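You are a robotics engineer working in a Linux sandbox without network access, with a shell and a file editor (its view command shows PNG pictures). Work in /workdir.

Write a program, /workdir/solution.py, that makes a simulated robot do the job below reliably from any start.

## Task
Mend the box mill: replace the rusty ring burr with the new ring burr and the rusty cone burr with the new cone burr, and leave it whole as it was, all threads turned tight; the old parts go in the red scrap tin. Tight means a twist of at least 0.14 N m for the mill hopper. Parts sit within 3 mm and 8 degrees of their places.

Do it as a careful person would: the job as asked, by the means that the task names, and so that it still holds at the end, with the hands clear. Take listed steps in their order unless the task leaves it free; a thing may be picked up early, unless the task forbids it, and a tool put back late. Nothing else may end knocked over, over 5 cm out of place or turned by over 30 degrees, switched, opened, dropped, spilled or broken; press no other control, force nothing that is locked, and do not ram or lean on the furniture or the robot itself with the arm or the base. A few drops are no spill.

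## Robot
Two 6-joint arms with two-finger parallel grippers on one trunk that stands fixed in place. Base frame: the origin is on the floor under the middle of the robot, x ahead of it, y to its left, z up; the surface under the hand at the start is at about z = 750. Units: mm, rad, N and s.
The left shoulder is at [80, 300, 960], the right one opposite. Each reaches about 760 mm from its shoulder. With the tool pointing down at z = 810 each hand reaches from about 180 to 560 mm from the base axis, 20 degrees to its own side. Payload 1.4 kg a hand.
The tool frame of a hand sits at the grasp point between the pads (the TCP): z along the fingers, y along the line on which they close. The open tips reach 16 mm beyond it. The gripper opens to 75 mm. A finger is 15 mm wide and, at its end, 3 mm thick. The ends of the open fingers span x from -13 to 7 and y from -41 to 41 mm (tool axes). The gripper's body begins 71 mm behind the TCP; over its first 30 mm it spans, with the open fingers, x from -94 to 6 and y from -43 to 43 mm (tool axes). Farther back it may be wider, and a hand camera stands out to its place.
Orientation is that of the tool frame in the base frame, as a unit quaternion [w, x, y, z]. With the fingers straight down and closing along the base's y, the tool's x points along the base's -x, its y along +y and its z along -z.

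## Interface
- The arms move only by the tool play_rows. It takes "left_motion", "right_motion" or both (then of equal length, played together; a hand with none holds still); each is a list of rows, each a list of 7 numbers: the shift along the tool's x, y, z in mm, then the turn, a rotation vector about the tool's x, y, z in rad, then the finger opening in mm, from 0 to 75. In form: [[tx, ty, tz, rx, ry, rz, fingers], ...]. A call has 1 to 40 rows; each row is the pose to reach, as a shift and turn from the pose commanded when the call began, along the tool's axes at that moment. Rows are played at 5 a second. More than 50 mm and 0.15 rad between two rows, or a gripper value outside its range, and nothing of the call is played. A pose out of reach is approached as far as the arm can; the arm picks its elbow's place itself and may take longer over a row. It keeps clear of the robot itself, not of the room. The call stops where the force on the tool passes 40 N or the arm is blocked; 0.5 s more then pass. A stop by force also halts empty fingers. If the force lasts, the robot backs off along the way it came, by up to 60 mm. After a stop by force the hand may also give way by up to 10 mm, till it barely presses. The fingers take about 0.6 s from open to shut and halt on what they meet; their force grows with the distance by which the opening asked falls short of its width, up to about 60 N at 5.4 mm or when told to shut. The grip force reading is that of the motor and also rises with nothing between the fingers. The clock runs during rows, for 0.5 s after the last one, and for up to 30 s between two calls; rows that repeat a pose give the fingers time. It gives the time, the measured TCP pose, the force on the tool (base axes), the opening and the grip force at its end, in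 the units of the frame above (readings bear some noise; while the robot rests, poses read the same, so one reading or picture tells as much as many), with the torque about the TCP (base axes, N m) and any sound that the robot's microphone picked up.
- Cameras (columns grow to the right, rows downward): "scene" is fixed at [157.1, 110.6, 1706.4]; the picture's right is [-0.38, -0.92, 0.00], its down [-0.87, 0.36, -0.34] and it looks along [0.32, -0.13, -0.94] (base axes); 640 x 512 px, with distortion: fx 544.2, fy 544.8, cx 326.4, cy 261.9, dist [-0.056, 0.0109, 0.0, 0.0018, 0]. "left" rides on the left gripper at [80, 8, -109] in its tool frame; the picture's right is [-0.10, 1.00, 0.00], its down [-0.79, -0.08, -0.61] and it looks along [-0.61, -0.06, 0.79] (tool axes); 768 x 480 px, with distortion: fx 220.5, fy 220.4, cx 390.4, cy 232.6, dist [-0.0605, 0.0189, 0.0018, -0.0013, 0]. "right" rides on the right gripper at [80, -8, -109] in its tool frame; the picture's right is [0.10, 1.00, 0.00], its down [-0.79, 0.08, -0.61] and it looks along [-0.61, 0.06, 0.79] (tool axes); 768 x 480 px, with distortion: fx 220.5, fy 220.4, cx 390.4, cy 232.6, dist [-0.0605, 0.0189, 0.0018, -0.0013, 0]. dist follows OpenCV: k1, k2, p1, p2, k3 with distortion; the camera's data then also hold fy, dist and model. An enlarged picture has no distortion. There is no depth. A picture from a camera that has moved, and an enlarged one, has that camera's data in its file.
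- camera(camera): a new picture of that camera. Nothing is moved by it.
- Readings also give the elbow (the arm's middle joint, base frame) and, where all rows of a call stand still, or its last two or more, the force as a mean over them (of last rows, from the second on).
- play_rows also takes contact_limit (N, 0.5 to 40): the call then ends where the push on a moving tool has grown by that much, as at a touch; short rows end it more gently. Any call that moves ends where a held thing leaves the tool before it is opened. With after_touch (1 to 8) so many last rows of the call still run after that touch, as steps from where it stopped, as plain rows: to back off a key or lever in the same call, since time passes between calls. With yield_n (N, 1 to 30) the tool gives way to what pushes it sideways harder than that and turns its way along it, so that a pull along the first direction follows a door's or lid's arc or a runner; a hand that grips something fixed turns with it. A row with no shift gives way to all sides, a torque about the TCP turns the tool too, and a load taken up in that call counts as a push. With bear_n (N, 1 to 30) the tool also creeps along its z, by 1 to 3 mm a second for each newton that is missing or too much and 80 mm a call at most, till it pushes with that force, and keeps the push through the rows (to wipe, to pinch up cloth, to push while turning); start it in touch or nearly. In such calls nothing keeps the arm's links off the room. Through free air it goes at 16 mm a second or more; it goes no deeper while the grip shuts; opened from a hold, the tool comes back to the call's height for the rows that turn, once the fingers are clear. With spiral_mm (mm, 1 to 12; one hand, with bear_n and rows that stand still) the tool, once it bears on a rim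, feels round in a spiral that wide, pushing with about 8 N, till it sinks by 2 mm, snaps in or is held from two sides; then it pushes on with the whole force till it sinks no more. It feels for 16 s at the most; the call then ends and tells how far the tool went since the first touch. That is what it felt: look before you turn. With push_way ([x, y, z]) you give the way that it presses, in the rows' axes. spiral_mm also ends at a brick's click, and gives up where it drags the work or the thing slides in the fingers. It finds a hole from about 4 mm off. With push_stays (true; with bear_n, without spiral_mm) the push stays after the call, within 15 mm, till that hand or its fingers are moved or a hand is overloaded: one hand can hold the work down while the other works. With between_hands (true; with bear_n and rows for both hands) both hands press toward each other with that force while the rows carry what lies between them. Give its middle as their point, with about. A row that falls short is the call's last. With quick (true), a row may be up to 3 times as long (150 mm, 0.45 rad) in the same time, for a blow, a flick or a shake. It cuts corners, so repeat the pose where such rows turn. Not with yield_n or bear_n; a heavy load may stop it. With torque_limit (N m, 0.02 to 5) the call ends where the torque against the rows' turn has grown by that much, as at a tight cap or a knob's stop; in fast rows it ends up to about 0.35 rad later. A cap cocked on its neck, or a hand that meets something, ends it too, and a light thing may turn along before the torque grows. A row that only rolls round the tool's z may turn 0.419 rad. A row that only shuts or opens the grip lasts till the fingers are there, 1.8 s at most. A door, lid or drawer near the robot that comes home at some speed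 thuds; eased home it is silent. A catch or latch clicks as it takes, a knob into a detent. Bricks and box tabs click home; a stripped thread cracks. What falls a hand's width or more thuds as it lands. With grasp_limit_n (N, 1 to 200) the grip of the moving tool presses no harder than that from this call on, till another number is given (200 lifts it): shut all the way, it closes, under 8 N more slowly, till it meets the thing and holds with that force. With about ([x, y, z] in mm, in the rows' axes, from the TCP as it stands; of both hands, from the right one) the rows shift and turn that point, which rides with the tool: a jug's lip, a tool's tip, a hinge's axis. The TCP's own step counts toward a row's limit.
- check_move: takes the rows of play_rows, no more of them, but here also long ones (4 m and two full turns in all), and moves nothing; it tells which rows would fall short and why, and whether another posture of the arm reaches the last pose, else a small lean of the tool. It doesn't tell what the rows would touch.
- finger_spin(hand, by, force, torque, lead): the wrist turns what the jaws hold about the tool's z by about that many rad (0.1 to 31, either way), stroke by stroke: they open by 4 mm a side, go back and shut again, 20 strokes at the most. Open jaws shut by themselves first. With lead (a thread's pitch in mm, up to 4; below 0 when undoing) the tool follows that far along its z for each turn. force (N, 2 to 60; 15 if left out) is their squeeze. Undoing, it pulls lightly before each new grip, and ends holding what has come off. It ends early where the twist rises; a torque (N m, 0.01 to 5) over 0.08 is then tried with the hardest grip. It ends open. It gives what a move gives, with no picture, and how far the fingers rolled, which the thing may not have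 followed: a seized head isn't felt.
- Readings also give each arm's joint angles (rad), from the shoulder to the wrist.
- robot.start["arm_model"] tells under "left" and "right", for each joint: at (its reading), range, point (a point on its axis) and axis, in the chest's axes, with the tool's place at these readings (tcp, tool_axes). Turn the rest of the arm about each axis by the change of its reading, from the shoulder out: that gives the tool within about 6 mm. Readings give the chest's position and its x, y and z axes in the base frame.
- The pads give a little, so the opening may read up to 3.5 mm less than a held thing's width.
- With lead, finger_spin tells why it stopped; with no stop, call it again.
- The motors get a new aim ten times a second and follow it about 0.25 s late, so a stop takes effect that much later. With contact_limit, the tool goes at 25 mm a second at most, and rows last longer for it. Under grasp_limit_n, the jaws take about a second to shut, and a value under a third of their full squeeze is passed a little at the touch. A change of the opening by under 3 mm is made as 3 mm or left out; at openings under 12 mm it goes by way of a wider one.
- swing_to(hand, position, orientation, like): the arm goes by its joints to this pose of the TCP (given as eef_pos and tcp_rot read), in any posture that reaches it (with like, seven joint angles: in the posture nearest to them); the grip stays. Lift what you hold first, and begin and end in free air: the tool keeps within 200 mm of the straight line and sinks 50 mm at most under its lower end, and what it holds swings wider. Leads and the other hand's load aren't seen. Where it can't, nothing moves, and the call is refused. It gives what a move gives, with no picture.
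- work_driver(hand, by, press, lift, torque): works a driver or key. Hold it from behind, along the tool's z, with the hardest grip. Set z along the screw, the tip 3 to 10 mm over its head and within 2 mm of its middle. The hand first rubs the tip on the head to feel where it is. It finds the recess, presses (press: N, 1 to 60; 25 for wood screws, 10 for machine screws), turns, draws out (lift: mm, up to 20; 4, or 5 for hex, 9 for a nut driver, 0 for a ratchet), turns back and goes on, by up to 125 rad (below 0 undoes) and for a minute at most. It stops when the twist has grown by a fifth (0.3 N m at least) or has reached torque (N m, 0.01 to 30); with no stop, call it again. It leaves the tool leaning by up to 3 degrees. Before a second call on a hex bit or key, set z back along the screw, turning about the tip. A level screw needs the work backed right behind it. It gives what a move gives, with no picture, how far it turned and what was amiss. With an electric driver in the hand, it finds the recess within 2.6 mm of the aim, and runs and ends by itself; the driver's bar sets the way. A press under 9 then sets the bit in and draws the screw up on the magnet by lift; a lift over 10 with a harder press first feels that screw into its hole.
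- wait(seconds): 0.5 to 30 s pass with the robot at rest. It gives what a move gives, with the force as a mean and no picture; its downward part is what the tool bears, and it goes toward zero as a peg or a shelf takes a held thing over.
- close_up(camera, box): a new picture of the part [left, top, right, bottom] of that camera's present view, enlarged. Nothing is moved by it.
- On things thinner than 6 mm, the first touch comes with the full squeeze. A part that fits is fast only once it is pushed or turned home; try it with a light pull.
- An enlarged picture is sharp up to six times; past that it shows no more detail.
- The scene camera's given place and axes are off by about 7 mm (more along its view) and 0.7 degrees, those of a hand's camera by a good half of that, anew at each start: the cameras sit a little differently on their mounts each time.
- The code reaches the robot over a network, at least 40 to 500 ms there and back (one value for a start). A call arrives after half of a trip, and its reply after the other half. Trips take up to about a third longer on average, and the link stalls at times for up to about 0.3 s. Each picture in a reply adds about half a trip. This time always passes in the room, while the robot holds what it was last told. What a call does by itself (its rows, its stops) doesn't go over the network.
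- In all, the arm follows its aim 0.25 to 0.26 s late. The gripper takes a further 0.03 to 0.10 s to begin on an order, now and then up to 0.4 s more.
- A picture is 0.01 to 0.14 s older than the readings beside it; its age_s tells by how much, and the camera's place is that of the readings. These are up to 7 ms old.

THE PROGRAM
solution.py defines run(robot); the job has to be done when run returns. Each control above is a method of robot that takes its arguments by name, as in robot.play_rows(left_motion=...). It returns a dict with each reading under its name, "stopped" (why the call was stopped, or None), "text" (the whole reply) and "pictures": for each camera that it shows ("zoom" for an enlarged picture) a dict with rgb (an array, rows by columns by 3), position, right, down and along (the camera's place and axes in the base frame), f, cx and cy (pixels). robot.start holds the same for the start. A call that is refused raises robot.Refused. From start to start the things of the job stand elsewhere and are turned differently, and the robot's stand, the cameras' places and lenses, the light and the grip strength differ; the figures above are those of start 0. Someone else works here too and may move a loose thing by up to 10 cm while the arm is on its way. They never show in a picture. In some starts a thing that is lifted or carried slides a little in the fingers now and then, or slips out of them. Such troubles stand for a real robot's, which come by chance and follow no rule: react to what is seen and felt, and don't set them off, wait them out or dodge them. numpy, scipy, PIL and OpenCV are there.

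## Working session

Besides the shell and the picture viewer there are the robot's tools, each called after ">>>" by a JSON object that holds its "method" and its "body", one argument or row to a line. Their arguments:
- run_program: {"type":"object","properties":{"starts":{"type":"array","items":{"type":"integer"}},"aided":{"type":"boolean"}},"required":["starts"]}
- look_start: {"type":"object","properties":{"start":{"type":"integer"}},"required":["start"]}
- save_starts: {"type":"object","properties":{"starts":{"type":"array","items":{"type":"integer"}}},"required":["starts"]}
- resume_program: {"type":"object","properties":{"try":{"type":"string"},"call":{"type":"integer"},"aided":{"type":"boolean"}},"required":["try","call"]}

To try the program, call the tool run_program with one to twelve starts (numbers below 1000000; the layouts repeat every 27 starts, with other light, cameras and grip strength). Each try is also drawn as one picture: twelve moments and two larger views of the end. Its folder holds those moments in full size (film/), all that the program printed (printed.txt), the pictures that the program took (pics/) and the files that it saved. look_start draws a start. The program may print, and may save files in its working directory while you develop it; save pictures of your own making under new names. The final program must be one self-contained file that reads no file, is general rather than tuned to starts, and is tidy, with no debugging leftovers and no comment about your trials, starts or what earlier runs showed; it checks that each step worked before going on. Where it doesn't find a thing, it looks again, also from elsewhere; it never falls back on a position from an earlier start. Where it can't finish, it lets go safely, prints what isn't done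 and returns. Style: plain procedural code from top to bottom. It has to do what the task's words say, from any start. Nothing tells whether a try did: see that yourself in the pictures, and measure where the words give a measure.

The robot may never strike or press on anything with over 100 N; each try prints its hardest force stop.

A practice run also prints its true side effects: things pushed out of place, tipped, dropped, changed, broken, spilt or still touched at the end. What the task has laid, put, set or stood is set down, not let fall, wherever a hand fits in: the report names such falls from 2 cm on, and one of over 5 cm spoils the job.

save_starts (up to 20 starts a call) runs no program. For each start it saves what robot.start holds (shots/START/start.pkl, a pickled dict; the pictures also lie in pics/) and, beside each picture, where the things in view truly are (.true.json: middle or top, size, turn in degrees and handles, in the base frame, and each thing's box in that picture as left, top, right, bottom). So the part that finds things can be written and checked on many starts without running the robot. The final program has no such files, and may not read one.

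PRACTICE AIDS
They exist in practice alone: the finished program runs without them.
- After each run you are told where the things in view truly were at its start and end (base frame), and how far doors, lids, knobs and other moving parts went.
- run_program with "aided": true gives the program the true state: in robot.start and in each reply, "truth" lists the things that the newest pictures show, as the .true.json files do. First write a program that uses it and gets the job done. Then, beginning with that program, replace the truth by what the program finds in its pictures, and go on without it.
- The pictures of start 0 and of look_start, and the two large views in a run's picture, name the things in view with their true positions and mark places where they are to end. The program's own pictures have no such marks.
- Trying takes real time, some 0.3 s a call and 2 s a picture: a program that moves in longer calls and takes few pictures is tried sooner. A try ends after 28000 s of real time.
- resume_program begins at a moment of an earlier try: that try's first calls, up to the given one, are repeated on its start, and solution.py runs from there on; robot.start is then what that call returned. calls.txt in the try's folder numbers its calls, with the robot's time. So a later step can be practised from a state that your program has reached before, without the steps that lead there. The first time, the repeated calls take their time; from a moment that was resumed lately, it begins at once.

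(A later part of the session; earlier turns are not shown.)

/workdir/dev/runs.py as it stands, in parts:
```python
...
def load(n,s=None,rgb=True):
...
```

```bash
cd /workdir; cat dev/exp.py dev/ds.py dev/fit4.py dev/fit5.py dev/fit6.py dev/fit7.py dev/runs.py dev/mont.py; cat solution.py; ls runs; ls shots
```

```text
from core import *
from harness import Logged
def see_mill(h,M,shape=whole_mill,reach=30):
    pic=close_up(h,M[1]+90*Z,90)
    c=seek(pic,shape,[turned(shifted(M,Z*dz),rot(Z*a*DEG),M[1]) for a in(-4,0,4) for dz in(-10,0,10)],reach,1.5)
    P,info,sc=max([fit([pic],shape,g,stiffness(30,5),(3,3,2,2,1.4,1,.6,.4,.3,.3)) for _,g in c[:3]],key=lambda r:r[2])
    dbg('mill',sc,gap(M,P)*[1,1,1,57,57,57]);return P
def arc(pose,M,angle,rise=0,step=.1):
    n=int(np.ceil(abs(angle)/step));return [shifted(turned(pose,rot(M[0][:,2]*angle*i/n),M[1]),Z*rise*i/n) for i in range(1,n+1)]
def pin(pose,shift,turn,spin=1e-3):
    return stiffness(shift,[turn,turn,spin],pose[0])
def see_part(h,name,P,reach=15,tilt=2):
    sh=PARTS[name]['edges'];pic=close_up(h,apply(P,[25*(name=='crank'),0,PARTS[name]['height']/2]),{'ring':35,'cone':30,'hopper':50,'crank':55}[name])
    c=seek(pic,sh,[shifted(P,Z*dz) for dz in(-4,0,4)],reach,.7)
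    Q,info,sc=max([fit([pic],sh,g,pin(g,5,tilt,5 if name=='crank' else 1e-3),(1.4,1,.6,.4,.3,.2,.2)) for _,g in c[:2]],key=lambda r:r[2])
    dbg('see',name,sc,gap(P,Q)*[1,1,1,57,57,57]);return Q
def see_held(h):
    name,H=S['held'][h];P=chain(tool(h),H);sh=PARTS[name]['edges']
    pic=close_up(h,apply(P,[25*(name=='crank'),0,PARTS[name]['height']/2]),{'ring':32,'cone':25,'hopper':45,'crank':55}[name]);pic['blockers']=pic['blockers'][:1]
    c=seek(pic,sh,[P],4,.4)
    Q,info,sc=fit([pic],sh,c[0][1],pin(P,2,3,3 if name=='crank' else 1e-3),(1,.6,.4,.3,.2,.2),P)
    dbg('held',name,sc,gap(P,Q)*[1,1,1,57,57,57]);S['held'][h]=(name,chain(inverse(tool(h)),Q))
    cv2.imwrite(f'held{S["robot"].n:03d}.png',draw(pic,sh,Q)[...,::-1])
def local_mill(h,stage):
    M=S['M'];sh=mill_edges(stage);pic=close_up(h,M[1]+85*Z,80)
    c=seek(pic,sh,[M],6,.7)
    Q,info,sc=fit([pic],sh,c[0][1],stiffness(3,.5),(1.4,1,.6,.4,.3,.3),M)
    dbg('mill',sc,gap(M,Q)*[1,1,1,57,57,57]);S['M']=Q
    cv2.imwrite(f'mill{S["robot"].n:03d}.png',draw(pic,sh,Q)[...,::-1])
def goal(h,z,off=(0,0)):
    """tool pose that puts the held part on the mill axis with its foot at z"""
    M=S['M'];H=S['held'][h][1];P=chain(tool(h),H)
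    return chain((between(P[0][:,2],M[0][:,2])@P[0],apply(M,[0,0,z])+[*off,0]),inverse(H))
def where(h,tag=''):
    P=chain(inverse(S['M']),chain(tool(h),S['held'][h][1]));r=S['now'];dbg(tag,f"[{S['robot'].n}]",'t',r['time_s'],'part in mill',S['M'][0]@P[1],'axis',S['M'][0]@P[0][:,2]*57*[1,1,0],'F',r[h+'_contact_force'],'T',r[h+'_torque'],'w',opening(h))
def pick(h,name,P,z,w,yaw,tilt=8*DEG,force=30):
    R=pointing(yaw,tilt);g=(R,P[1]+z*Z);set_fingers(h,w)
    glide(h,shifted(g,150*Z));glide(h,shifted(g,45*Z));P=see_part(h,name,P);g=(between(Z,P[0][:,2])@R,apply(P,[0,0,z]))
    glide(h,g,10);settle(h,g);set_fingers(h,0,grasp_limit_n=force);show(h,'shut');S['held'][h]=(name,chain(inverse(tool(h)),P))
    glide(h,shifted(tool(h),30*Z),10);see_held(h)
def press(h,n,rows=5,**k):
    way=tool(h)[0].T@-S['M'][0][:,2]
    return act('play_rows',**{h+'_motion':[[0,0,0,0,0,0,S['fingers'][h]]]*rows},bear_n=n,push_way=[float(v) for v in way],**k)
from core import *
from runs import load
from mont import mont
import pickle,os
STARTS=[1,2,3,4,6,8,11,14,16,20,22,23]
class Fake:
    def __init__(s,start): s.start=start;s.Refused=KeyError;s.next=None;s.n=0
    def __getattr__(s,n): return lambda **k:s.next
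def dataset(s,run=20):
    f=f'/workdir/dev/cache/{run}_{s}.pkl'
    if os.path.exists(f):
        T,P=pickle.load(open(f,'rb'))
    else:
        L=load(run,s);R=Fake(L[0][2]);begin(R);P=[];T={};seenm=set()
        for nm,k,r in L:
            for t in r.get('truth',[]):
                if 'centre' in t: T[t['name']]=t
            if 'left_eef_pos' in r: S['now']=r
            R.next=r
            if nm=='close_up' and k['camera'] not in seenm: seenm.add(k['camera']);measure_mount(k['camera']);continue
            if nm in('camera','close_up'):
                p=mounted(k['camera'],as_picture(list(r['pictures'].values())[0]));p['cam']=k['camera'];p.pop('img')
                if k['camera']!='scene':p['q']=joints(k['camera']);p['tool']=tool(k['camera'])
                P.append(p)
        os.makedirs('/workdir/dev/cache',exist_ok=True);pickle.dump((T,P),open(f,'wb'))
    for p in P: p['img']=contrast(p['rgb'])
    return T,P
if __name__=='__main__':
    ims=[]
    for s in STARTS:
        T,P=dataset(s)
        if s in(1,4,8,11,22,23): ims+=[P[0]['rgb'],P[1]['rgb'],P[5 if s in(4,8) else 4]['rgb']]
    mont(ims,cols=3,w=560)
from ds import *
from bundle import *
def slab(hx,hy,low,high,radius,eye,inset=0.0,corner=4,n=20):
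    edges=[]
    for k in range(4):
        u=level(k*np.pi/2);v=np.cross(Z,u);half,span=(hy,hx) if k%2 else (hx,hy)
        near=eye@u>half+inset*(eye[2]-high)/(high-low)
        core=(half-radius-inset*near)*u+(low+radius if near else high-radius)*Z
        edges.append(rounded(core-(span-corner)*v,core+(span-corner)*v,n,eye,radius,u-Z if near else u+Z))
    return np.vstack(edges)
def tpose(t,z=750): return rot(t['yaw']*DEG*Z),np.array([*t['centre'][:2],z],float)
if __name__=='__main__':
  for name,G,kw,idx in (('spares board',dict(hx=70,hy=45,r=2.5,h=16,inset=0),dict(corner=5),(6,7,8,9,10)),('red scrap tin',dict(hx=75,hy=60,r=2.5,h=28,inset=1),dict(corner=16),(6,9,10))):
    views=[]
    for s in STARTS:
        T,P=dataset(s)
        for i in idx:
            sh=lambda eye:slab(G['hx'],G['hy'],0,G['h'],G['r'],eye,G['inset'],**kw)
            M=tpose(T[name]);pic=P[i]
            if len(outline(pic,sh,M)[0])<70: continue
            c=seek(pic,sh,[turned(shifted(M,Z*dz),rot(Z*a*DEG),M[1]) for a in(-4,0,4) for dz in(-15,0,15)],35,1.5)
            Q,info,sc=max([fit([pic],sh,g,stiffness(30,5),(3,3,2,2,1.4,1,.6,.4,.3,.3)) for _,g in c[:3]],key=lambda r:r[2])
            print(s,i,round(c[0][0],2),round(sc,2),np.round(gap(M,Q)*[1,1,1,57,57,57],1))
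            if sc>.7: views.append([[pic],Q])
    def mk(G,eye):
        E=slab(G['hx'],G['hy'],0,G['h'],G['r'],eye,G['inset'],**kw);return E,np.ones(len(E),bool),np.array(['a']*len(E))
    bundle(views,mk,G,['hy','r','h','inset'],reps=8)
    mont([draw(v[0][0],lambda e:mk(G,e)[0],v[1]) for v in views[:6]],out='/workdir/v.png',cols=3)
import sys,time; sys.path.insert(0,'/workdir/dev')
from ds import *
from fit4 import tpose
def anchored(s):
    T,P=dataset(s);M=tpose(T['spares board']);out=[];corr=IDENTITY
    for i in range(6,15):
        pic=P[i]
        if i<11:
            g=[turned(shifted(M,Z*dz),rot(Z*a*DEG),M[1]) for a in(-4,0,4) for dz in(-15,0,15)]
            Q,_,sc=match(pic,board_edges,g,35,stiffness(30,5))
            if sc>.75 or s==4: corr=chain(M,inverse(Q))
            else: continue
        pic['pose']=chain(corr,pic['pose']);pic['blockers']=[(chain(corr,f),sl) for f,sl in pic['blockers']];pic['i']=i;out.append(pic)
    return T,M,out
def axis_pose(axis,centre,name):
    return between(Z,axis),centre-axis*PARTS[name]['height']/2
def rests(name,p,B):
    h=PARTS[name]['height'];local=apply(inverse(B),p);out=[]
    d=np.abs(local[:2])-[70,45]
    if d.max()<20: out.append((np.eye(3),np.array([p[0],p[1],766.])))
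    if d.max()>-10:
        out.append((np.eye(3),np.array([p[0],p[1],750.])))
        tilt,z={'ring':(90,20.75),'cone':(96.3,9.7)}[name]
        for yaw in range(0,360,20):
            out.append(axis_pose(rot(yaw*DEG*Z)@rot(tilt*DEG*Y)@Z,np.array([p[0],p[1],750+z]),name))
    if name=='ring' and -25<d.max()<35:
        for yaw in range(0,360,30):
            if level(yaw*DEG)@(p-B[1])>0: out.append(axis_pose(rot(yaw*DEG*Z)@rot(38*DEG*Y)@Z,np.array([p[0],p[1],770.5]),name))
    return out
if __name__=='__main__':
  for s in STARTS:
    T,B,P=anchored(s);V=[p for p in P if p['i']<11]
    for name in('ring','cone'):
        t0=time.time();c=np.array(T[f'new {name} burr']['centre'],float);sh=PARTS[name]['edges'];mid=lambda p:apply(p,PARTS[name]['height']/2*Z)
        g=[q for x in range(-160,161,40) for y in range(-120,121,40) for q in rests(name,apply(B,[x,y,0]),B)]
        o=f"{s} {name} t{T[f'new {name} burr']['tilt']} n={len(g)}"
        for pic in V[1:3]:
            f=seek(pic,sh,[q for q in g if seen(pic,mid(q)[None])[0]],24,1.0);d=[]
            for sc,q in f:
                if all(norm(mid(q)-mid(e[1]))>15 for e in d): d.append((sc,q))
                if len(d)==5: break
            o+=f'\n    {pic["i"]} '+' '.join('%.2f%s'%(a,'*(%d,%2d)'%(norm(mid(q)-c),np.arccos(q[0][2,2])/DEG) if norm(mid(q)-c)<25 else '') for a,q in d)
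        print(o,'%.1f'%(time.time()-t0))
from fit5 import *
import pickle
def pin(pose,shift,turn,spin=1e-3): return stiffness(shift,[turn,turn,spin],pose[0])
def greys(V,centre,T):
    G=np.dstack([*np.mgrid[-200:200:2,-200:200:2],np.zeros((200,200))])+centre*[1,1,0]+775*Z;tot=0;cnt=0
    for pic in V:
        rgb=cv2.GaussianBlur(pic['rgb'].astype(np.float32),(0,0),1.2)+8;w=(rgb[...,0]-rgb[...,2])/rgb.sum(2)
        uv=project(pic,G.reshape(-1,3)).reshape(200,200,2);ok=seen(pic,G.reshape(-1,3)).reshape(200,200)
        if 'red scrap tin' in T: ok&=~hidden(apply(inverse(tpose(T['red scrap tin'])),G.reshape(-1,3)),apply(inverse(tpose(T['red scrap tin'])),pic['pose'][1]),[block((-82,82),(-67,67),(-40,32))]).reshape(200,200)
        bh=(cv2.morphologyEx(sample(w,uv),cv2.MORPH_BLACKHAT,np.ones((13,13)))-.05).clip(0,.1)*10*ok
        tot=tot+cv2.GaussianBlur(bh,(0,0),6);cnt=cnt+cv2.GaussianBlur(ok*1.,(0,0),6)
    sc=tot/(cnt+.5);out=[]
    for _ in range(5):
        p=G[np.unravel_index(sc.argmax(),sc.shape)];out.append((sc.max(),p));sc[np.linalg.norm(G-p,axis=2)<35]=0
    return out
if __name__=='__main__':
  ims=[]
  for s in STARTS:
    T,B,P=anchored(s);V=[p for p in P if p['i']<11];C=greys(V,B[1],T)
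    tc={n:np.array(T[f'new {n} burr']['centre'],float) for n in('ring','cone')}
    print(s,' '.join('%.2f%s'%(a,''.join('(%s %d)'%(n,norm((p-tc[n])[:2])) for n in tc if norm((p-tc[n])[:2])<30)) for a,p in C))
    for a,p in C[:3]:
      for name in tc:
        t0=time.time();sh=PARTS[name]['edges'];mid=lambda p:apply(p,PARTS[name]['height']/2*Z)
        f=seek(V,sh,rests(name,p,B),22,1.0)
        r=sorted([fit(V,sh,q,stiffness(3,8)+pin(q,1e3,1e3),(1.4,1.4,1,1,.6,.4,.3)) for _,q in f[:4]],key=lambda x:-x[2])
        print('   ',name,'TRUE' if norm((p-tc[name])[:2])<30 else '    ','seek',' '.join('%.2f'%x[0] for x in f[:4]),' fit',' '.join('%.2f(d%.1f t%d y%d)'%(x[2],norm(mid(x[0])-tc[name]),np.arccos(x[0][0][2,2])/DEG,heading(x[0][0][:,2])/DEG) for x in r),'%.1fs'%(time.time()-t0))
from fit5 import *
def pin(pose,shift,turn,spin=1e-3): return stiffness(shift,[turn,turn,spin],pose[0])
rng=np.random.default_rng(0)
for s in STARTS[int(sys.argv[1])::2]:
    T,B,P=anchored(s);V=[p for p in P if p['i'] in(6,8,7)]
    for p in V: p['pose']=shifted(p['pose'],rng.normal(0,.7,3))
    tc={n:np.array(T[f'new {n} burr']['centre'],float) for n in('ring','cone')}
    for name in tc:
        t0=time.time();sh=PARTS[name]['edges'];mid=lambda p:apply(p,PARTS[name]['height']/2*Z)
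        g=[q for x in range(-160,161,40) for y in range(-160,161,40) if np.hypot(x,y)<170 for q in rests(name,B[1]+[x,y,0],B)]
        f=seek(V,sh,g,24,1.2);d=[]
        for sc,q in f:
            if all(norm(mid(q)-mid(e[1]))>8 or q[0][:,2]@e[1][0][:,2]<.9 for e in d): d.append((sc,q))
            if len(d)==14: break
        t1=time.time();o=''
        for sc,q in d:
            Q,_,s1=fit(V,sh,q,stiffness(3,8),(2,1.4,1.4,1,1))
            w=[len(outline(p,sh,Q)[0]) for p in V]
            s2=np.dot([fit([p],sh,Q,stiffness(1,1),(.8,.5,.3,.3))[2] for p in V],w)/max(sum(w),1)
            good=norm(mid(Q)-tc[name])<3
            o+=' %s%d/%d(%d)'%('*' if good else '',sc*100,s2*100,(np.array(w)>20).sum())
        print(s,name,o,'%.0f %.0fs'%(t1-t0,time.time()-t1),flush=True)
import pickle,glob,numpy as np
from PIL import Image
def folder(n,s=None): return sorted(glob.glob(f'/workdir/runs/{int(n):03d}_start'+('*' if s is None else str(s))))[0]
def load(n,s=None,rgb=True):
    d=folder(n,s);L=[]
    with open(d+'/log.pkl','rb') as f:
        while True:
            try: L.append(pickle.load(f))
            except EOFError: break
    fs=[f for f in sorted(glob.glob(d+'/pics/*.png')) if '/000_' not in f]
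    fs.sort(key=lambda f:int(f.split('/')[-1].split('_')[0]))
    P=[p for nm,k,r in L[1:] for p in r['pictures'].values()]
    for p,f in zip(P[::-1],fs[::-1]):
        p['file']=f
        if rgb: p['rgb']=np.array(Image.open(f).convert('RGB'))
    return L
import sys,glob,numpy as np
from PIL import Image
def mont(ims,out='/workdir/v.png',cols=3,w=640):
    L=[]
    for im in ims:
        if isinstance(im,str): im=Image.open(im).convert('RGB')
        else: im=Image.fromarray(np.ascontiguousarray(im))
        L.append(im.resize((w,int(round(im.height*w/im.width))),Image.LANCZOS))
    h=max(i.height for i in L);rows=(len(L)+cols-1)//cols
    M=Image.new('RGB',(w*min(cols,len(L)),h*rows))
    for i,im in enumerate(L): M.paste(im,(w*(i%cols),h*(i//cols)))
    M.save(out)
if __name__=='__main__':
    run=sorted(glob.glob(f'/workdir/runs/{int(sys.argv[1]):03d}_*'))[0]
    fs=[f for f in sorted(glob.glob(run+'/pics/*.png')) if '/000_' not in f]
    idx=eval(sys.argv[2]) if len(sys.argv)>2 else range(len(fs))
    print(len(fs))
    mont([fs[i] for i in idx],cols=int(sys.argv[3]) if len(sys.argv)>3 else 3,w=int(sys.argv[4]) if len(sys.argv)>4 else 640)
import sys,pickle; sys.path.insert(0,'/workdir/dev')
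from exp import *
def run(robot):
    begin(robot);h='right';rng=np.random.default_rng(1);out=[]
    while len(out)<700:
        b=rng.uniform(-1.7,1.2);r=rng.uniform(140,300);p=np.array([60,-300,rng.uniform(770,960)])+r*level(b)
        pose=(pointing(b+rng.uniform(-2,2),rng.uniform(-35,45)*DEG),p)
        if slack(h,pose)<.05: continue
        t=robot.check_move(right_motion=rows_for(h,[pose],40))['text'];out.append((pose,t))
    pickle.dump(out,open('probe.pkl','wb'))
003_start16
004_start0
005_start0
006_start13
006_start8
007_start0
008_start0
009_start0
010_start0
011_start0
012_start0
013_start0
014_start0
015_start0
015_start13
016_start0
017_start0
018_start0
019_start0
020_start1
020_start11
020_start14
020_start16
020_start2
020_start20
020_start22
020_start23
020_start3
020_start4
020_start6
020_start8
021_start0
022_start4
0
1
10
11
12
13
14
15
16
17
18
19
2
20
21
22
23
24
25
26
27
28
29
3
30
31
32
33
34
35
4
59
6
7
8
9
```

```bash
cd /workdir; for r in 012 014 017 019 020; do d=$(ls -d runs/${r}_*| head -1); echo "=== $d"; cat $d/solution.py; done; cat shots/4/*scene*.true.json 2>/dev/null | head -c 3000; ls shots/4
```

```text
=== runs/012_start0
import sys; sys.path.insert(0,'/workdir/dev')
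from exp import *
def run(robot):
    robot=Logged(robot);restore(robot,'e4');h='right'
    measure_mount(h)
    B=np.array([488,-200,758.]);RG=np.array([485,-137,776.]);C=np.array([478,-212,783.]);T=np.array([550,15,764.])
    az=bearing(h,B)
    for a,t,d in((-1.1,.4,150),(1.1,.2,150),(0,.6,170),(0,.15,140)):
        glide(h,(pointing(az+a,t),B+d*Z));close_up(h,B,100);close_up(h,RG,30);close_up(h,C,30);close_up(h,T,100)
    for P in(RG,C):
        for a,t in((-1.,.3),(0,.1),(1.,.5)):
            R=pointing(az+a,t);glide(h,(R,P+45*Z));close_up(h,P,30)
    glide(h,(pointing(az,.3),B+150*Z))
    az=bearing(h,T)
    for a,t,d in((-.8,.6,100),(.8,.6,100),(0,.5,120)):
        glide(h,(pointing(az+a,t),T+d*Z-50*level(az)));close_up(h,T,110)
    glide(h,(pointing(0,.1),np.array([380,-300,900.])))
    keep('e5')
=== runs/014_start0
import sys; sys.path.insert(0,'/workdir/dev')
from exp import *
def run(robot):
    robot=Logged(robot);restore(robot,'e5');h='left';M=S['M'];az=bearing(h,M[1])
    for name,spot,z,w,entry,stage in(('ring',[328,220,750],27,62,93.3,0),('cone',[330,150,750],39,40,151.4,1)):
        spot=np.array(spot,float);T='rusty '+name+' burr'
        pick(h,name,(np.eye(3),spot),z,w,bearing(h,spot),force=50)
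        glide(h,shifted(tool(h),150*Z));glide(h,(pointing(az,8*DEG),M[1]+(170+z)*Z));glide(h,goal(h,165))
        local_mill(h,stage);see_held(h)
        for off in((0,0),(1.5,0),(0,-1.5),(-2.2,0),(0,3),(0,0)):
            dbg('OFF',off)
            glide(h,goal(h,entry+14,off),10);glide(h,goal(h,entry+4,off),4);where(h,'over')
            press(h,8,spiral_mm=4);where(h,'down');tr(T,'box mill')
            last=off==(0,0) and robot.n>getattr(run,name,1e9);setattr(run,name,0)
            if last:break
            glide(h,goal(h,entry+22),6);see_held(h)
        set_fingers(h,w);S['held'][h]=None;tr(T);glide(h,shifted(tool(h),60*Z),10);local_mill(h,stage+1);tr(T)
    keep('e6')
=== runs/017_start0
import sys; sys.path.insert(0,'/workdir/dev')
from exp import *
def run(robot):
    robot=Logged(robot);restore(robot,'e6');h='left';M=S['M'];az=bearing(h,M[1]);T='mill hopper'
    spot=np.array([371,419.5,750]);z=39
    set_fingers(h,75);glide(h,shifted(tool(h),25*Z))
    pick(h,'hopper',(np.eye(3),spot),z,75,bearing(h,spot),force=50)
    glide(h,shifted(tool(h),130*Z));glide(h,(pointing(az,8*DEG),M[1]+(165+z)*Z));glide(h,goal(h,158))
    local_mill(h,2);see_held(h)
    glide(h,goal(h,125),8);glide(h,goal(h,114),4);local_mill(h,2);where(h,'over')
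    for zz in(111,106,100,96,92,88,85):
        glide(h,goal(h,zz),2);where(h,'down');tr(T)
    keep('e7')
    g=tool(h);M=S['M'];g=(g[0],g[1]+2*Z);a0=0
    for k in range(9):
        for j in range(2 if k else 1):
            r=follow(h,arc(tool(h),M,-1.05,-.33),torque_limit=.2);where(h,'turn');tr(T,'box mill')
            if r['stopped']:break
        if r['stopped']:break
        set_fingers(h,75);follow(h,arc(g,M,1.05)[-1:] if 0 else arc(tool(h),M,2.1,step=.14));settle(h,arc(g,M,1.05)[-1]);set_fingers(h,0);where(h,'shut')
    for i in range(3):
        act('wait',seconds=1);where(h,'wait')
        r=follow(h,arc(tool(h),M,-.2,0,.03),torque_limit=.2+.05*i);where(h,'turn');tr(T,'box mill')
    set_fingers(h,75);S['held'][h]=None;glide(h,shifted(tool(h),60*Z),10);local_mill(h,3);tr(T,'box mill')
    keep('e8')
=== runs/019_start0
import sys; sys.path.insert(0,'/workdir/dev')
from exp import *
def run(robot):
    robot=Logged(robot);restore(robot,'e8');h='left';M=S['M'];az=bearing(h,M[1])
    T='mill crank';spot=np.array([300,329,750.]);P=(rot(Z*-104*DEG),spot)
    pick(h,'crank',P,20,40,bearing(h,spot),force=60)
    glide(h,shifted(tool(h),160*Z))
    g=lambda z:chain(shifted(S['M'],S['M'][0][:,2]*z),inverse(S['held'][h][1]))
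    glide(h,g(170));local_mill(h,3);see_held(h);glide(h,g(158),4);local_mill(h,3);where(h,'over')
    for zz in(148,140):
        glide(h,g(zz),2);where(h,'down');tr(T)
    keep('e9')
    for f in(8,14,20,26,30):
        press(h,f,8);where(h,'press%d'%f);tr(T,'box mill')
    for i in range(6): glide(h,shifted(tool(h),3*Z),1);where(h,'up');tr(T)
    glide(h,g(140),2);where(h,'down');tr(T)
    set_fingers(h,40);glide(h,shifted(tool(h),50*Z));tr(T)
=== runs/020_start1
import sys; sys.path.insert(0,'/workdir/dev')
from exp import *
def perch(h,b,r=290,z=1000,tilt=20*DEG):
    return pointing(b,tilt),np.array([60,SIDE[h]*300,z])+r*level(b)
def run(robot):
    robot=Logged(robot);begin(robot)
    for h in SIDE:
        p=tool(h);glide(h,shifted(p,70*Z),40);b=bearing(h,p[1]);glide(h,perch(h,b),45,.14)
        if abs(b)>.2: glide(h,perch(h,0),45,.14)
        measure_mount(h);picture(h)
    picture('scene')
    for h,bs in(('left',(-.7,0)),('right',(.7,0,-.9))):
        for b in bs:
            glide(h,perch(h,b),45,.14)
            if b: picture(h)
    h='right';T=robot.truth;B=np.array(T['spares board']['centre']);az=bearing(h,B)
    def go(R,p):
        for k in range(12):
            q=(R,p-10*k*level(az)*(1 if norm((B-[60,-300,0])[:2])>330 else -1))
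            if slack(h,q)>.03: return glide(h,q,45,.14)
    go(pointing(az,.3),B+190*Z);close_up(h,B,170)
    for a,t,d in((-1.,.4,150),(1.,.2,150),(0,.6,170),(0,.1,150)):
        go(pointing(az+a,t),B+d*Z);close_up(h,B,130)
    for n in('new ring burr','new cone burr'):
        P=np.array(robot.truth[n]['centre']);az=bearing(h,P)
        for a,t in((-.8,.3),(.8,.15)):
            go(pointing(az+a,t),P+75*Z);close_up(h,P,45)
pics
start.pkl
```

View /workdir/start0/pics/000_scene.png

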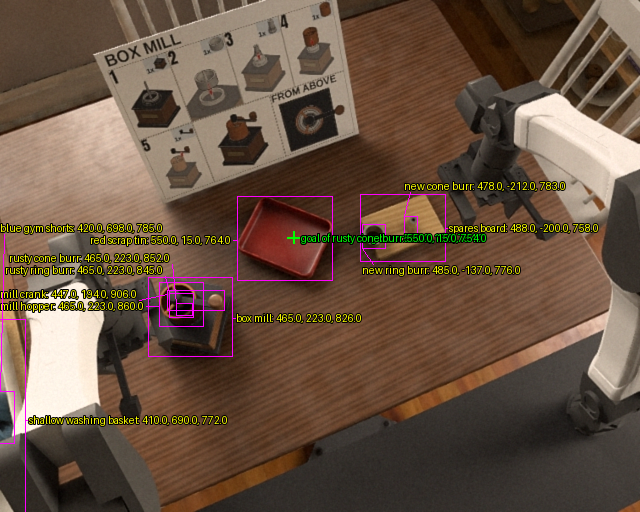

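```bash
cd /workdir; ls shots/4/pics; python3 - <<'E'
import json,glob,pickle,numpy as np
for s in list(range(0,5))+[32]+list(range(6,27)):
    T={}
    for f in glob.glob(f'shots/{s}/pics/*.true.json'):
        d=json.load(open(f))
        d=d if isinstance(d,list) else d.get('things',d)
        for t in d:
            if 'centre' in t: T[t['name']]=t
    st=pickle.load(open(f'shots/{s}/start.pkl','rb'))
    f=lambda n:('%4d %4d %3d y%4d t%3d'%(*T[n]['centre'],T[n]['yaw'],T[n]['tilt'])) if n in T else ' '*23
    print('%2d'%s,'|'.join(f(n) for n in('box mill','red scrap tin','spares board','new ring burr','new cone burr')),np.round(st['left_eef_pos']),np.round(st['right_eef_pos']))
print(T.keys()); print(T['box mill'])
E
cat runs/019_start0/out.txt | head -80
```

```text
000_left.json
000_left.png
000_left.true.json
000_right.json
000_right.png
000_right.true.json
000_scene.json
000_scene.png
000_scene.true.json
 0  465  223 826 y-122 t  0| 550   15 764 y  44 t  0| 488 -200 758 y -90 t  0| 485 -137 776 y  26 t  0| 478 -212 783 y-171 t  0 [397. 300. 884.] [ 398. -299.  884.]
 1  482  287 826 y -77 t  0| 489   39 764 y-172 t  0| 488 -150 758 y -90 t  0| 514  -95 776 y 161 t  0| 446 -210 783 y  -4 t  0 [245. 600. 890.] [ 397. -300.  883.]
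 2  522  373 826 y-119 t  0|                       | 538 -100 758 y -90 t  0| 481 -149 770 y-141 t 34| 555  -71 783 y -87 t  0 [212. 618. 882.] [ 398. -302.  883.]
 3  549  174 826 y-145 t  0| 442  -61 764 y  54 t  0| 488 -250 758 y -90 t  0| 516 -193 776 y 178 t  0| 454 -273 783 y -63 t  0 [396. 300. 890.] [ 399. -301.  884.]
 4  416  -60 826 y-176 t  0| 303 -266 764 y-166 t  0| 168 -451 758 y-135 t  0| 218 -479 771 y-102 t 41| 116 -486 783 y  33 t  0 [397. 299. 884.] [ 398. -301.  883.]
32  485  301 826 y-141 t  0| 567   96 764 y  91 t  0| 488 -150 758 y -90 t  0| 530  -80 770 y 152 t 37| 473  -89 783 y  93 t  0 [307. 301. 884.] [ 398. -302.  883.]
 6  456  351 826 y -76 t  0| 482   36 764 y 113 t  0| 488 -150 758 y -90 t  0| 447 -158 776 y-126 t  0| 566 -107 759 y 107 t 97 [217. 616. 883.] [ 400. -302.  883.]
 7  443  236 826 y -76 t  0| 456  -26 764 y 165 t  0| 488 -200 758 y -90 t  0| 472 -187 776 y  -5 t  0| 452 -133 783 y  -4 t  0 [397. 301. 884.] [ 398. -302.  883.]
 8  479  -53 826 y-128 t  0| 542 -258 764 y   6 t  0| 310 -380 758 y-135 t  0| 385 -405 770 y-141 t 90| 284 -429 783 y -98 t  0 [397. 300. 884.] [ 400. -302.  884.]
 9  431  229 826 y -53 t  0| 468    2 764 y  37 t  0| 438 -200 758 y -90 t  0| 480 -145 776 y  44 t  0| 452 -226 783 y-103 t  0 [398. 299. 884.] [ 397. -302.  883.]
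10  487  251 826 y -78 t  0| 621   -3 764 y -97 t  0| 538 -200 758 y -90 t  0| 484 -140 770 y-171 t 36| 505 -267 783 y  96 t  0 [397. 299. 884.] [ 398. -302.  883.]
11  453  400 826 y-135 t  0| 499   91 764 y 172 t  0| 488 -100 758 y -90 t  0| 475 -180 771 y -71 t 40| 567  -42 759 y  76 t 97 [189. 625. 885.] [ 397. -301.  883.]
12  485  191 826 y -68 t  0| 484  -16 764 y  36 t  0| 488 -250 758 y -90 t  0| 457 -222 776 y -42 t  0| 488 -285 783 y   0 t  0 [399. 300. 883.] [ 395. -302.  883.]
13  384  156 826 y -42 t  0| 477  -25 764 y  -5 t  0| 488 -200 758 y -90 t  0| 528 -192 776 y  10 t  0| 475 -300 759 y 157 t 97 [398. 302. 884.] [ 397. -300.  883.]
14  512  204 826 y -64 t  0| 561   -1 764 y -39 t  0| 488 -250 758 y -90 t  0| 529 -302 776 y -19 t  0| 407 -188 759 y -76 t 97 [397. 302. 884.] [ 400. -298.  883.]
15  444  193 826 y -92 t  0| 613   92 764 y  50 t  0| 538 -150 758 y -90 t  0| 497 -218 771 y-112 t 40| 502  -45 759 y  19 t 97 [398. 299. 884.] [ 398. -299.  884.]
16  454  183 826 y -97 t  0| 550  -51 764 y -48 t  0| 488 -250 758 y -90 t  0| 445 -215 776 y-165 t  0| 411 -276 759 y-107 t 97 [398. 298. 883.] [ 400. -300.  883.]
17  496  222 826 y-135 t  0| 499   17 764 y  19 t  0| 538 -200 758 y -90 t  0| 516 -121 771 y -39 t 43| 507 -269 783 y  71 t  0 [400. 298. 883.] [ 398. -300.  883.]
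18  403  236 826 y-117 t  0| 468   44 764 y-180 t  0| 488 -150 758 y -90 t  0| 508 -148 776 y 130 t  0| 417 -107 759 y-112 t 97 [308. 301. 884.] [ 397. -302.  884.]
19  478  259 826 y-127 t  0| 467  -70 764 y  81 t  0| 488 -250 758 y -90 t  0| 539 -190 770 y 174 t 39| 453 -290 783 y -51 t  0 [274. 586. 886.] [ 398. -300.  883.]
20  491  297 826 y -81 t  0| 475   41 764 y-131 t  0| 488 -150 758 y -90 t  0| 461 -110 776 y -15 t  0| 565  -94 759 y -70 t 97 [237. 607. 883.] [ 399. -298.  884.]
21  463  177 826 y -62 t  0| 538  -17 764 y  -2 t  0| 488 -200 758 y -90 t  0| 439 -262 770 y-136 t 38| 523 -227 783 y 104 t  0 [396. 300. 887.] [ 399. -299.  883.]
22  495  255 826 y-114 t  0| 402    8 764 y-126 t  0| 438 -250 758 y -90 t  0| 440 -342 770 y 180 t 90| 453 -266 783 y  92 t  0 [276. 583. 884.] [ 398. -302.  883.]
23  460  259 826 y -55 t  0| 621   61 764 y 180 t  0| 538 -100 758 y -90 t  0| 509 -120 776 y -57 t  0| 600 -211 759 y 161 t 97 [257. 597. 885.] [ 399. -300.  884.]
24  518  244 826 y -68 t  0| 618   27 764 y -81 t  0| 538 -200 758 y -90 t  0| 517 -137 776 y  54 t  0| 540 -248 783 y-136 t  0 [399. 298. 883.] [ 397. -298.  883.]
25  450  246 826 y-109 t  0| 404  -26 764 y  34 t  0| 438 -250 758 y -90 t  0| 455 -212 776 y -10 t  0| 457 -302 783 y  -9 t  0 [307. 299. 884.] [ 395. -302.  883.]
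26  482  234 826 y-123 t  0| 410   13 764 y-153 t  0| 438 -200 758 y -90 t  0| 408 -218 776 y 169 t  0| 474 -245 783 y 141 t  0 [400. 301. 883.] [ 397. -300.  883.]
dict_keys(['box mill', 'new ring burr', 'new cone burr', 'mill hopper', 'mill crank', 'rusty ring burr', 'rusty cone burr', 'spares board', 'red scrap tin', 'shallow washing basket', 'blue gym shorts'])
{'name': 'box mill', 'centre': [482.0, 234.0, 826.0], 'size': [110.0, 110.0, 152.0], 'yaw': -123.0, 'tilt': 0, 'foot_top_z': [750.0, 902.0], 'box': [281, 173, 403, 309]}
see crank 0.78 [-0.35  0.54 -0.58 -0.52  0.91 -0.9 ]
shut [8] t 744.2 p [299.8 329.6 768.9] yaw 6.7 F [0.3, 0.6, 0.1] T [-0.01, 0.0, 0.0] w 18.2 60.1
held crank 0.85 [-0.26 -0.22 -0.35  0.41 -0.08 -0.14]
mill 0.8 [-0.07 -0.12  0.12  0.03  0.06  0.01]
held crank 0.95 [-0.18  0.14  0.23  0.25 -0.34  0.45]
mill 0.82 [ 0.25  1.29 -0.61 -0.01  0.03  0.02]
over [16] t 752.6 part in mill [  0.82   0.67 159.18] axis [-0.01 -0.19  0.  ] F [-7.5, 0.6, -2.2] T [0.07, -0.02, 0.03] w 18.2
down [17] t 754.9 part in mill [ -0.71  -1.92 147.76] axis [0.26 0.03 0.  ] F [-6.8, 1.3, -3.1] T [0.09, -0.06, 0.08] w 18.2
     truth mill crank [447.0, 194.0, 913.0] -122.0 0
down [18] t 756.5 part in mill [ -0.    -0.19 142.2 ] axis [-0.09  0.01  0.  ] F [2.9, 0.5, 2.3] T [0.02, 0.06, 0.03] w 18.2
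     truth mill crank [448.0, 194.0, 907.0] -122.0 0
KEPT e9 at call 18
press8 [19] t 758.7 part in mill [  0.13  -0.35 141.32] axis [-1.04  0.19  0.  ] F [3.8, -0.4, 6.8] T [0.0, -0.01, -0.01] w 18.2
     truth mill crank [448.0, 194.0, 907.0] -122.0 0
     truth box mill [466.0, 224.0, 826.0] -122.0 0
press14 [20] t 760.9 part in mill [  0.49  -0.41 140.57] axis [-2.11  0.38  0.  ] F [1.3, -0.2, 13.0] T [-0.03, -0.06, -0.02] w 18.2
     truth mill crank [448.0, 194.0, 907.0] -122.0 0
     truth box mill [466.0, 224.0, 826.0] -122.0 0
press20 [21] t 763.1 part in mill [  0.77  -0.78 139.93] axis [-3.23  0.59  0.  ] F [0.0, 0.0, 18.4] T [0.0, 0.01, -0.04] w 18.2
     truth mill crank [448.0, 194.0, 907.0] -122.0 0
     truth box mill [466.0, 224.0, 826.0] -122.0 0
   [22] play_rows> heard: snap
press26 [22] t 765.4 part in mill [  0.59  -0.24 138.63] axis [-3.89  0.76  0.  ] F [-2.2, 0.7, 25.8] T [-0.06, 0.03, 0.04] w 18.2
     truth mill crank [447.0, 194.0, 906.0] -122.0 0
     truth box mill [466.0, 224.0, 826.0] -122.0 0
press30 [23] t 767.6 part in mill [  0.5   -0.52 136.83] axis [-4.54  1.    0.  ] F [-4.0, 0.5, 27.7] T [-0.07, -0.04, 0.0] w 18.2
     truth mill crank [447.0, 194.0, 906.0] -122.0 0
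     truth box mill [466.0, 224.0, 826.0] -122.0 0
up [24] t 768.8 part in mill [  0.64  -0.43 137.25] axis [-4.65  1.02  0.  ] F [-6.5, 2.2, 25.4] T [-0.04, -0.06, 0.02] w 18.2
     truth mill crank [447.0, 194.0, 906.0] -122.0 0
up [25] t 770.0 part in mill [  0.57  -0.53 138.06] axis [-4.71  1.03  0.  ] F [-8.1, 0.8, 24.1] T [-0.09, -0.17, -0.02] w 18.2
     truth mill crank [447.0, 194.0, 906.0] -122.0 0
up [26] t 771.2 part in mill [  0.53  -0.73 138.14] axis [-4.6   1.01  0.  ] F [-7.5, 1.3, 22.3] T [-0.05, -0.19, 0.01] w 18.2
     truth mill crank [447.0, 194.0, 906.0] -122.0 0
up [27] t 772.4 part in mill [  0.57  -0.62 138.22] axis [-4.43  0.98  0.  ] F [-7.8, 1.2, 21.3] T [-0.02, -0.15, 0.02] w 18.2
     truth mill crank [447.0, 194.0, 906.0] -122.0 0
up [28] t 773.6 part in mill [  0.44  -0.9  138.26] axis [-4.03  0.92  0.  ] F [-4.7, 1.3, 21.8] T [-0.04, -0.08, 0.03] w 18.2
     truth mill crank [447.0, 194.0, 906.0] -122.0 0
up [29] t 774.9 part in mill [  0.54  -0.48 138.46] axis [-4.04  0.9   0.  ] F [-5.9, 1.6, 21.0] T [0.0, -0.02, 0.02] w 18.2
     truth mill crank [447.0, 194.0, 906.0] -122.0 0
down [30] t 775.7 part in mill [ -0.39  -0.8  138.32] axis [-0.15  0.33  0.  ] F [-7.2, 1.2, 17.8] T [-0.06, -0.17, 0.05] w 18.2
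     truth mill crank [447.0, 194.0, 906.0] -122.0 0
     truth mill crank [447.0, 194.0, 906.0] -122.0 0
```

```bash
cd /workdir; cat runs/017_start0/out.txt | cut -c1-220 | head -120; echo; cat runs/021_start0/solution.py; cat runs/021_start0/out.txt | cut -c1-200| head -30
```

```text
see hopper 0.81 [ 0.82  0.4  -0.23  0.55 -0.1   0.  ]
shut [11] t 610.9 p [370.3 419.4 787.8] yaw 21.3 F [-1.8, -1.0, 0.4] T [-0.02, -0.02, 0.0] w 56.1 47.1
held hopper 0.71 [-1.27  0.01 -1.16 -0.17  0.13  0.  ]
mill 0.93 [ 0.69 -0.07 -0.11  0.01 -0.01 -0.04]
held hopper 0.77 [-0.1   0.    0.08  0.07 -0.04  0.  ]
mill 0.89 [-0.54 -0.51 -0.51 -0.06 -0.04 -0.14]
over [21] t 621.2 part in mill [  1.28   0.63 115.47] axis [-0.19  0.04  0.  ] F [0.0, -0.1, 0.8] T [0.02, 0.02, -0.05] w 56.1
down [22] t 622.8 part in mill [ -0.84  -0.37 108.89] axis [0.54 0.19 0.  ] F [-9.3, 2.4, -2.5] T [-0.04, 0.01, 0.02] w 56.1
     truth mill hopper [465.0, 223.0, 885.0] -118.0 1
down [23] t 623.8 part in mill [ -0.47   0.26 105.31] axis [0.45 0.32 0.  ] F [-0.5, -0.6, -1.0] T [0.0, 0.07, -0.02] w 56.1
     truth mill hopper [465.0, 223.0, 881.0] -118.0 1
down [24] t 625.0 part in mill [  0.41   0.4  102.23] axis [0.17 0.1  0.  ] F [-0.5, 0.1, -1.2] T [0.0, 0.0, -0.02] w 56.1
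     truth mill hopper [466.0, 224.0, 878.0] -117.0 1
down [25] t 626.4 part in mill [ 0.51  0.82 94.29] axis [-0.3   0.07  0.  ] F [5.5, -1.0, 0.8] T [0.05, 0.03, 0.02] w 56.1
     truth mill hopper [466.0, 224.0, 870.0] -117.0 0
down [26] t 627.4 part in mill [ 0.74  0.29 92.88] axis [-0.2  -0.04  0.  ] F [1.7, -0.6, -0.6] T [0.01, 0.02, -0.02] w 56.1
     truth mill hopper [466.0, 224.0, 869.0] -117.0 0
down [27] t 628.6 part in mill [-0.07  0.36 88.47] axis [-0.05  0.16  0.  ] F [-2.6, 0.2, -1.3] T [-0.08, -0.06, -0.03] w 55.9
     truth mill hopper [466.0, 223.0, 864.0] -117.0 0
down [28] t 629.7 part in mill [-0.05  0.69 88.15] axis [0.06 0.12 0.  ] F [-2.1, -0.2, 1.3] T [-0.05, 0.04, 0.02] w 55.9
     truth mill hopper [466.0, 223.0, 864.0] -117.0 0
KEPT e7 at call 28
turn [29] t 633.0 part in mill [ 0.72 -0.24 88.28] axis [-0.17  0.37  0.  ] F [2.6, -1.1, 2.1] T [-0.02, 0.1, 0.09] w 55.7
     truth mill hopper [466.0, 223.0, 864.0] -175.0 0
     truth box mill [466.0, 223.0, 826.0] -122.0 0
shut [35] t 642.0 part in mill [-0.05  0.47 89.01] axis [-0.22  0.18  0.  ] F [-0.5, -0.2, -0.6] T [-0.12, -0.27, -0.02] w 55.6
turn [36] t 645.6 part in mill [ 0.47  0.3  88.6 ] axis [-0.23  0.42  0.  ] F [-1.3, -0.6, -0.2] T [0.22, 0.36, 0.05] w 55.6
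     truth mill hopper [466.0, 223.0, 863.0] 125.0 0
     truth box mill [466.0, 223.0, 826.0] -122.0 0
turn [37] t 648.4 part in mill [ 0.59 -0.39 88.52] axis [0.31 0.14 0.  ] F [1.3, 0.8, 0.3] T [-0.05, -0.15, 0.06] w 55.6
     truth mill hopper [466.0, 223.0, 863.0] 65.0 0
     truth box mill [466.0, 223.0, 826.0] -122.0 0
shut [43] t 657.4 part in mill [ 0.11  0.48 92.7 ] axis [-0.15  0.16  0.  ] F [-1.6, 1.5, 0.3] T [-0.18, -0.31, 0.0] w 55.6
turn [44] t 661.0 part in mill [ 0.6   0.33 92.38] axis [-0.13  0.37  0.  ] F [3.4, -0.9, 0.9] T [0.2, 0.25, 0.1] w 55.6
     truth mill hopper [466.0, 223.0, 863.0] 5.0 0
     truth box mill [466.0, 223.0, 826.0] -122.0 0
turn [45] t 663.8 part in mill [ 0.75 -0.1  92.11] axis [0.38 0.14 0.  ] F [1.4, -0.9, 1.0] T [0.03, -0.65, 0.09] w 55.6
     truth mill hopper [466.0, 223.0, 862.0] -55.0 0
     truth box mill [466.0, 223.0, 826.0] -122.0 0
shut [49] t 671.0 part in mill [-0.29  0.93 89.78] axis [-0.01  0.1   0.  ] F [-1.7, -0.1, -0.8] T [0.03, 0.03, -0.03] w 55.6
turn [50] t 674.3 part in mill [ 0.59  0.64 90.11] axis [-0.39  0.2   0.  ] F [4.3, -0.7, 0.8] T [0.16, 0.2, 0.08] w 55.6
     truth mill hopper [466.0, 223.0, 862.0] -114.0 0
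     truth box mill [466.0, 223.0, 826.0] -122.0 0
turn [51] t 677.1 part in mill [ 1.17  1.26 89.14] axis [0.04 0.08 0.  ] F [-1.5, -0.2, 0.1] T [0.04, 0.11, 0.11] w 55.6
     truth mill hopper [466.0, 223.0, 862.0] -174.0 0
     truth box mill [466.0, 223.0, 826.0] -122.0 0
shut [56] t 685.2 part in mill [-0.35  0.17 91.59] axis [-0.07  0.14  0.  ] F [-2.3, -0.3, 1.0] T [-0.15, -0.45, 0.0] w 55.6
turn [57] t 688.7 part in mill [ 0.19  0.89 91.16] axis [0.03 0.28 0.  ] F [-8.4, 0.6, 0.9] T [0.22, 0.04, 0.12] w 55.6
     truth mill hopper [466.0, 223.0, 861.0] 126.0 0
     truth box mill [466.0, 223.0, 826.0] -122.0 0
turn [58] t 691.7 part in mill [ 0.51 -0.31 90.84] axis [0.13 0.33 0.  ] F [-7.8, 1.9, 0.1] T [0.22, 0.14, 0.11] w 55.6
     truth mill hopper [466.0, 223.0, 861.0] 65.0 0
     truth box mill [466.0, 223.0, 826.0] -122.0 0
shut [64] t 700.5 part in mill [-0.55  0.57 89.19] axis [-0.08  0.15  0.  ] F [1.1, -0.4, 1.2] T [0.15, 0.15, 0.0] w 55.7
turn [65] t 704.1 part in mill [-0.3   0.65 89.18] axis [-0.13  0.34  0.  ] F [3.8, -0.1, 1.2] T [0.17, 0.02, 0.12] w 55.7
     truth mill hopper [466.0, 223.0, 861.0] 6.0 0
     truth box mill [466.0, 223.0, 826.0] -122.0 0
turn [66] t 707.1 part in mill [ 0.48  0.7  88.89] axis [ 0.46 -0.14  0.  ] F [-0.3, -0.3, 0.4] T [0.18, -0.81, 0.1] w 55.7
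     truth mill hopper [466.0, 223.0, 860.0] -54.0 0
     truth box mill [466.0, 223.0, 826.0] -122.0 0
shut [72] t 716.0 part in mill [-0.07  0.26 88.71] axis [-0.19  0.16  0.  ] F [0.1, -0.1, 0.2] T [-0.07, -0.07, -0.01] w 55.6
   [73] play_rows> stopped in row 11 (left hand): the torque grew by the amount asked; the commanded pose is now the measured one
turn [73] t 720.5 part in mill [ 0.34  0.28 88.49] axis [-0.22  0.32  0.  ] F [0.6, 0.6, -0.4] T [-0.2, 0.17, -0.13] w 55.6
     truth mill hopper [466.0, 224.0, 860.0] -111.0 0
     truth box mill [466.0, 224.0, 826.0] -122.0 0
wait [74] t 722.1 part in mill [ 0.3   0.29 88.48] axis [-0.16  0.3   0.  ] F [0.0, -0.7, -0.6] T [-0.1, 0.15, -0.05] w 55.6
   [75] play_rows> stopped in row 3 (left hand): the torque grew by the amount asked; the commanded pose is now the measured one
turn [75] t 723.3 part in mill [ 0.41  0.43 88.49] axis [-0.22  0.24  0.  ] F [0.2, -0.2, -0.1] T [-0.03, 0.11, -0.06] w 55.6
     truth mill hopper [466.0, 224.0, 860.0] -112.0 0
     truth box mill [466.0, 224.0, 826.0] -122.0 0
wait [76] t 724.9 part in mill [ 0.4   0.36 88.49] axis [-0.2   0.35  0.  ] F [0.5, 0.3, 1.4] T [-0.04, 0.08, -0.03] w 55.6
   [77] play_rows> stopped in row 7 (left hand): the torque grew by the amount asked; the commanded pose is now the measured one
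turn [77] t 727.6 part in mill [ 0.45  0.07 88.5 ] axis [-0.19  0.29  0.  ] F [0.6, 1.2, 0.2] T [-0.11, 0.07, 0.03] w 55.6
     truth mill hopper [466.0, 224.0, 860.0] -118.0 0
     truth box mill [466.0, 224.0, 826.0] -122.0 0
wait [78] t 729.2 part in mill [ 0.34 -0.07 88.5 ] axis [-0.18  0.34  0.  ] F [-0.5, 0.6, 0.3] T [-0.05, 0.1, 0.08] w 55.6
   [79] play_rows> stopped in row 3 (left hand): the torque grew by the amount asked; the commanded pose is now the measured one
turn [79] t 730.4 part in mill [ 0.44 -0.06 88.5 ] axis [-0.19  0.33  0.  ] F [0.7, -0.1, -0.5] T [0.01, 0.03, 0.04] w 55.6
     truth mill hopper [466.0, 224.0, 860.0] -118.0 0
     truth box mill [466.0, 224.0, 826.0] -122.0 0
mill 0.85 [ 0.43  0.5   0.43  0.09 -0.11 -0.09]
     truth mill hopper [466.0, 224.0, 860.0] -118.0 0
     truth box mill [466.0, 224.0, 826.0] -122.0 0
KEPT e8 at call 82

import sys; sys.path.insert(0,'/workdir/dev')
from exp import *
def run(robot):
    robot=Logged(robot);restore(robot,'e9');h='left';T='mill crank'
    where(h,'start')
    r=press(h,27,12);where(h,'press');tr(T,'box mill');print(r.get('heard'),r.get('left_mean force'),list(r.keys()))
    for i in range(3):
        r=press(h,1,10);where(h,'ease');tr(T,'box mill');print(r.get('left_mean force'))
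    for i in range(3):
        glide(h,shifted(tool(h),2*Z),1);where(h,'up');tr(T,'box mill')
    set_fingers(h,40);show(h,'open');glide(h,shifted(tool(h),80*Z));tr(T);show(h,'up')
    h='right'
    def ok(p,yaw,tilt):
        pose=(pointing(yaw*DEG,tilt*DEG),np.array(p,float));sl=slack(h,pose)
        if sl<0: return '-'
        a=(pose[0],pose[1]+level(bearing(h,pose[1]))*60)
        r=robot.check_move(right_motion=rows_for(h,[pose],40))
        key=r['text'][:60]
        if key not in K: K.add(key);print('TEXT',r)
        return 'B' if 'body' in r['text'] else ('s' if 'short' in r['text'] and 'row 1' in r['text'] else '.')
    K=set()
    for z in (800,830,870,900):
        print('front z',z,[(x,ok([x,-300,z],0,0)) for x in range(220,290,10)])
    for z in (800,830,870):
        print('side z',z,[(y,ok([90,y,z],-90,0)) for y in range(-490,-570,-10)])
    for t in (-30,-15,0,15):
        print('cone t',t,[(yaw,ok([116,-486,805],yaw,t)) for yaw in range(-170,50,20)])
start [0] t 756.5 part in mill [  0.1   -0.09 142.2 ] axis [-0.09  0.01  0.  ] F [2.8, -0.6, 1.4] T [0.04, 0.07, -0.02] w 18.2
   [1] play_rows> heard: snap
press [1] t 759.5 part in mill [  0.36  -0.3  138.83] axis [-3.22  0.64  0.  ] F [-1.7, -0.2, 21.2] T [-0.04, -0.13, -0.03] w 18.2
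     truth mill crank [447.0, 194.0, 906.0] -122.0 0
     truth box mill [466.0, 224.0, 826.0] -122.0 0
snap [2.69, -0.57, 16.6] ['stopped', 'text', 'time_s', 'left_eef_pos', 'left_tcp_rot', 'left_contact_force', 'left_mean force', 'left_torque', 'left_grip_width', 'left_grasp_force', 'left_joint angles
ease [2] t 762.1 part in mill [ -0.13  -0.59 139.89] axis [-1.48  0.32  0.  ] F [-3.9, 1.3, 6.1] T [0.07, -0.04, 0.01] w 18.2
     truth mill crank [447.0, 194.0, 906.0] -122.0 0
     truth box mill [466.0, 224.0, 826.0] -122.0 0
[-6.43, 1.13, 9.28]
ease [3] t 764.7 part in mill [ -0.03  -0.39 140.19] axis [-1.48  0.32  0.  ] F [-7.7, 1.5, 4.7] T [0.01, -0.14, 0.03] w 18.2
     truth mill crank [447.0, 194.0, 906.0] -122.0 0
     truth box mill [466.0, 224.0, 826.0] -122.0 0
[-7.2, 1.21, 4.23]
ease [4] t 767.3 part in mill [ -0.12  -0.58 140.25] axis [-1.2   0.27  0.  ] F [-8.4, 1.7, 2.5] T [0.04, -0.02, 0.0] w 18.2
     truth mill crank [447.0, 194.0, 906.0] -122.0 0
     truth box mill [466.0, 224.0, 826.0] -122.0 0
[-8.06, 1.39, 3.69]
up [5] t 768.3 part in mill [  0.06   0.04 140.14] axis [-1.14  0.26  0.  ] F [-8.3, 1.2, 3.0] T [0.05, -0.1, 0.02] w 18.2
     truth mill crank [447.0, 194.0, 906.0] -122.0 0
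     truth box mill [466.0, 224.0, 826.0] -122.0 0
up [6] t 769.3 part in mill [ -0.1   -0.25 140.18] axis [-0.7   0.18  0.  ] F [-4.5, 0.9, 3.2] T [0.05, -0.03, 0.03] w 18.2
     truth mill crank [447.0, 194.0, 906.0] -122.0 0
     truth box mill [466.0, 224.0, 826.0] -122.0 0
up [7] t 770.4 part in mill [ -0.01  -0.03 140.48] axis [-0.64  0.17  0.  ] F [-3.1, -0.1, 0.6] T [0.06, -0.07, 0.04] w 18.2
     truth mill crank [447.0, 194.0, 906.0] -122.0 0
     truth box mill [466.0, 224.0, 826.0] -122.0 0
open [8] t 771.7 p [475.3 226.  909.6] yaw -11.2 F [-2.7, 0.8, 2.8] T [0.06, 0.06, -0.02] w 40.2 0.0
     truth mill crank [447.0, 194.0, 906.0] -122.0 0
up [9] t 773.2 p [476.1 224.2 977.9] yaw -11.5 F [-11.2, 1.8, -4.5] T [0.02, -0.05, -0.03] w 40.2 0.1
```

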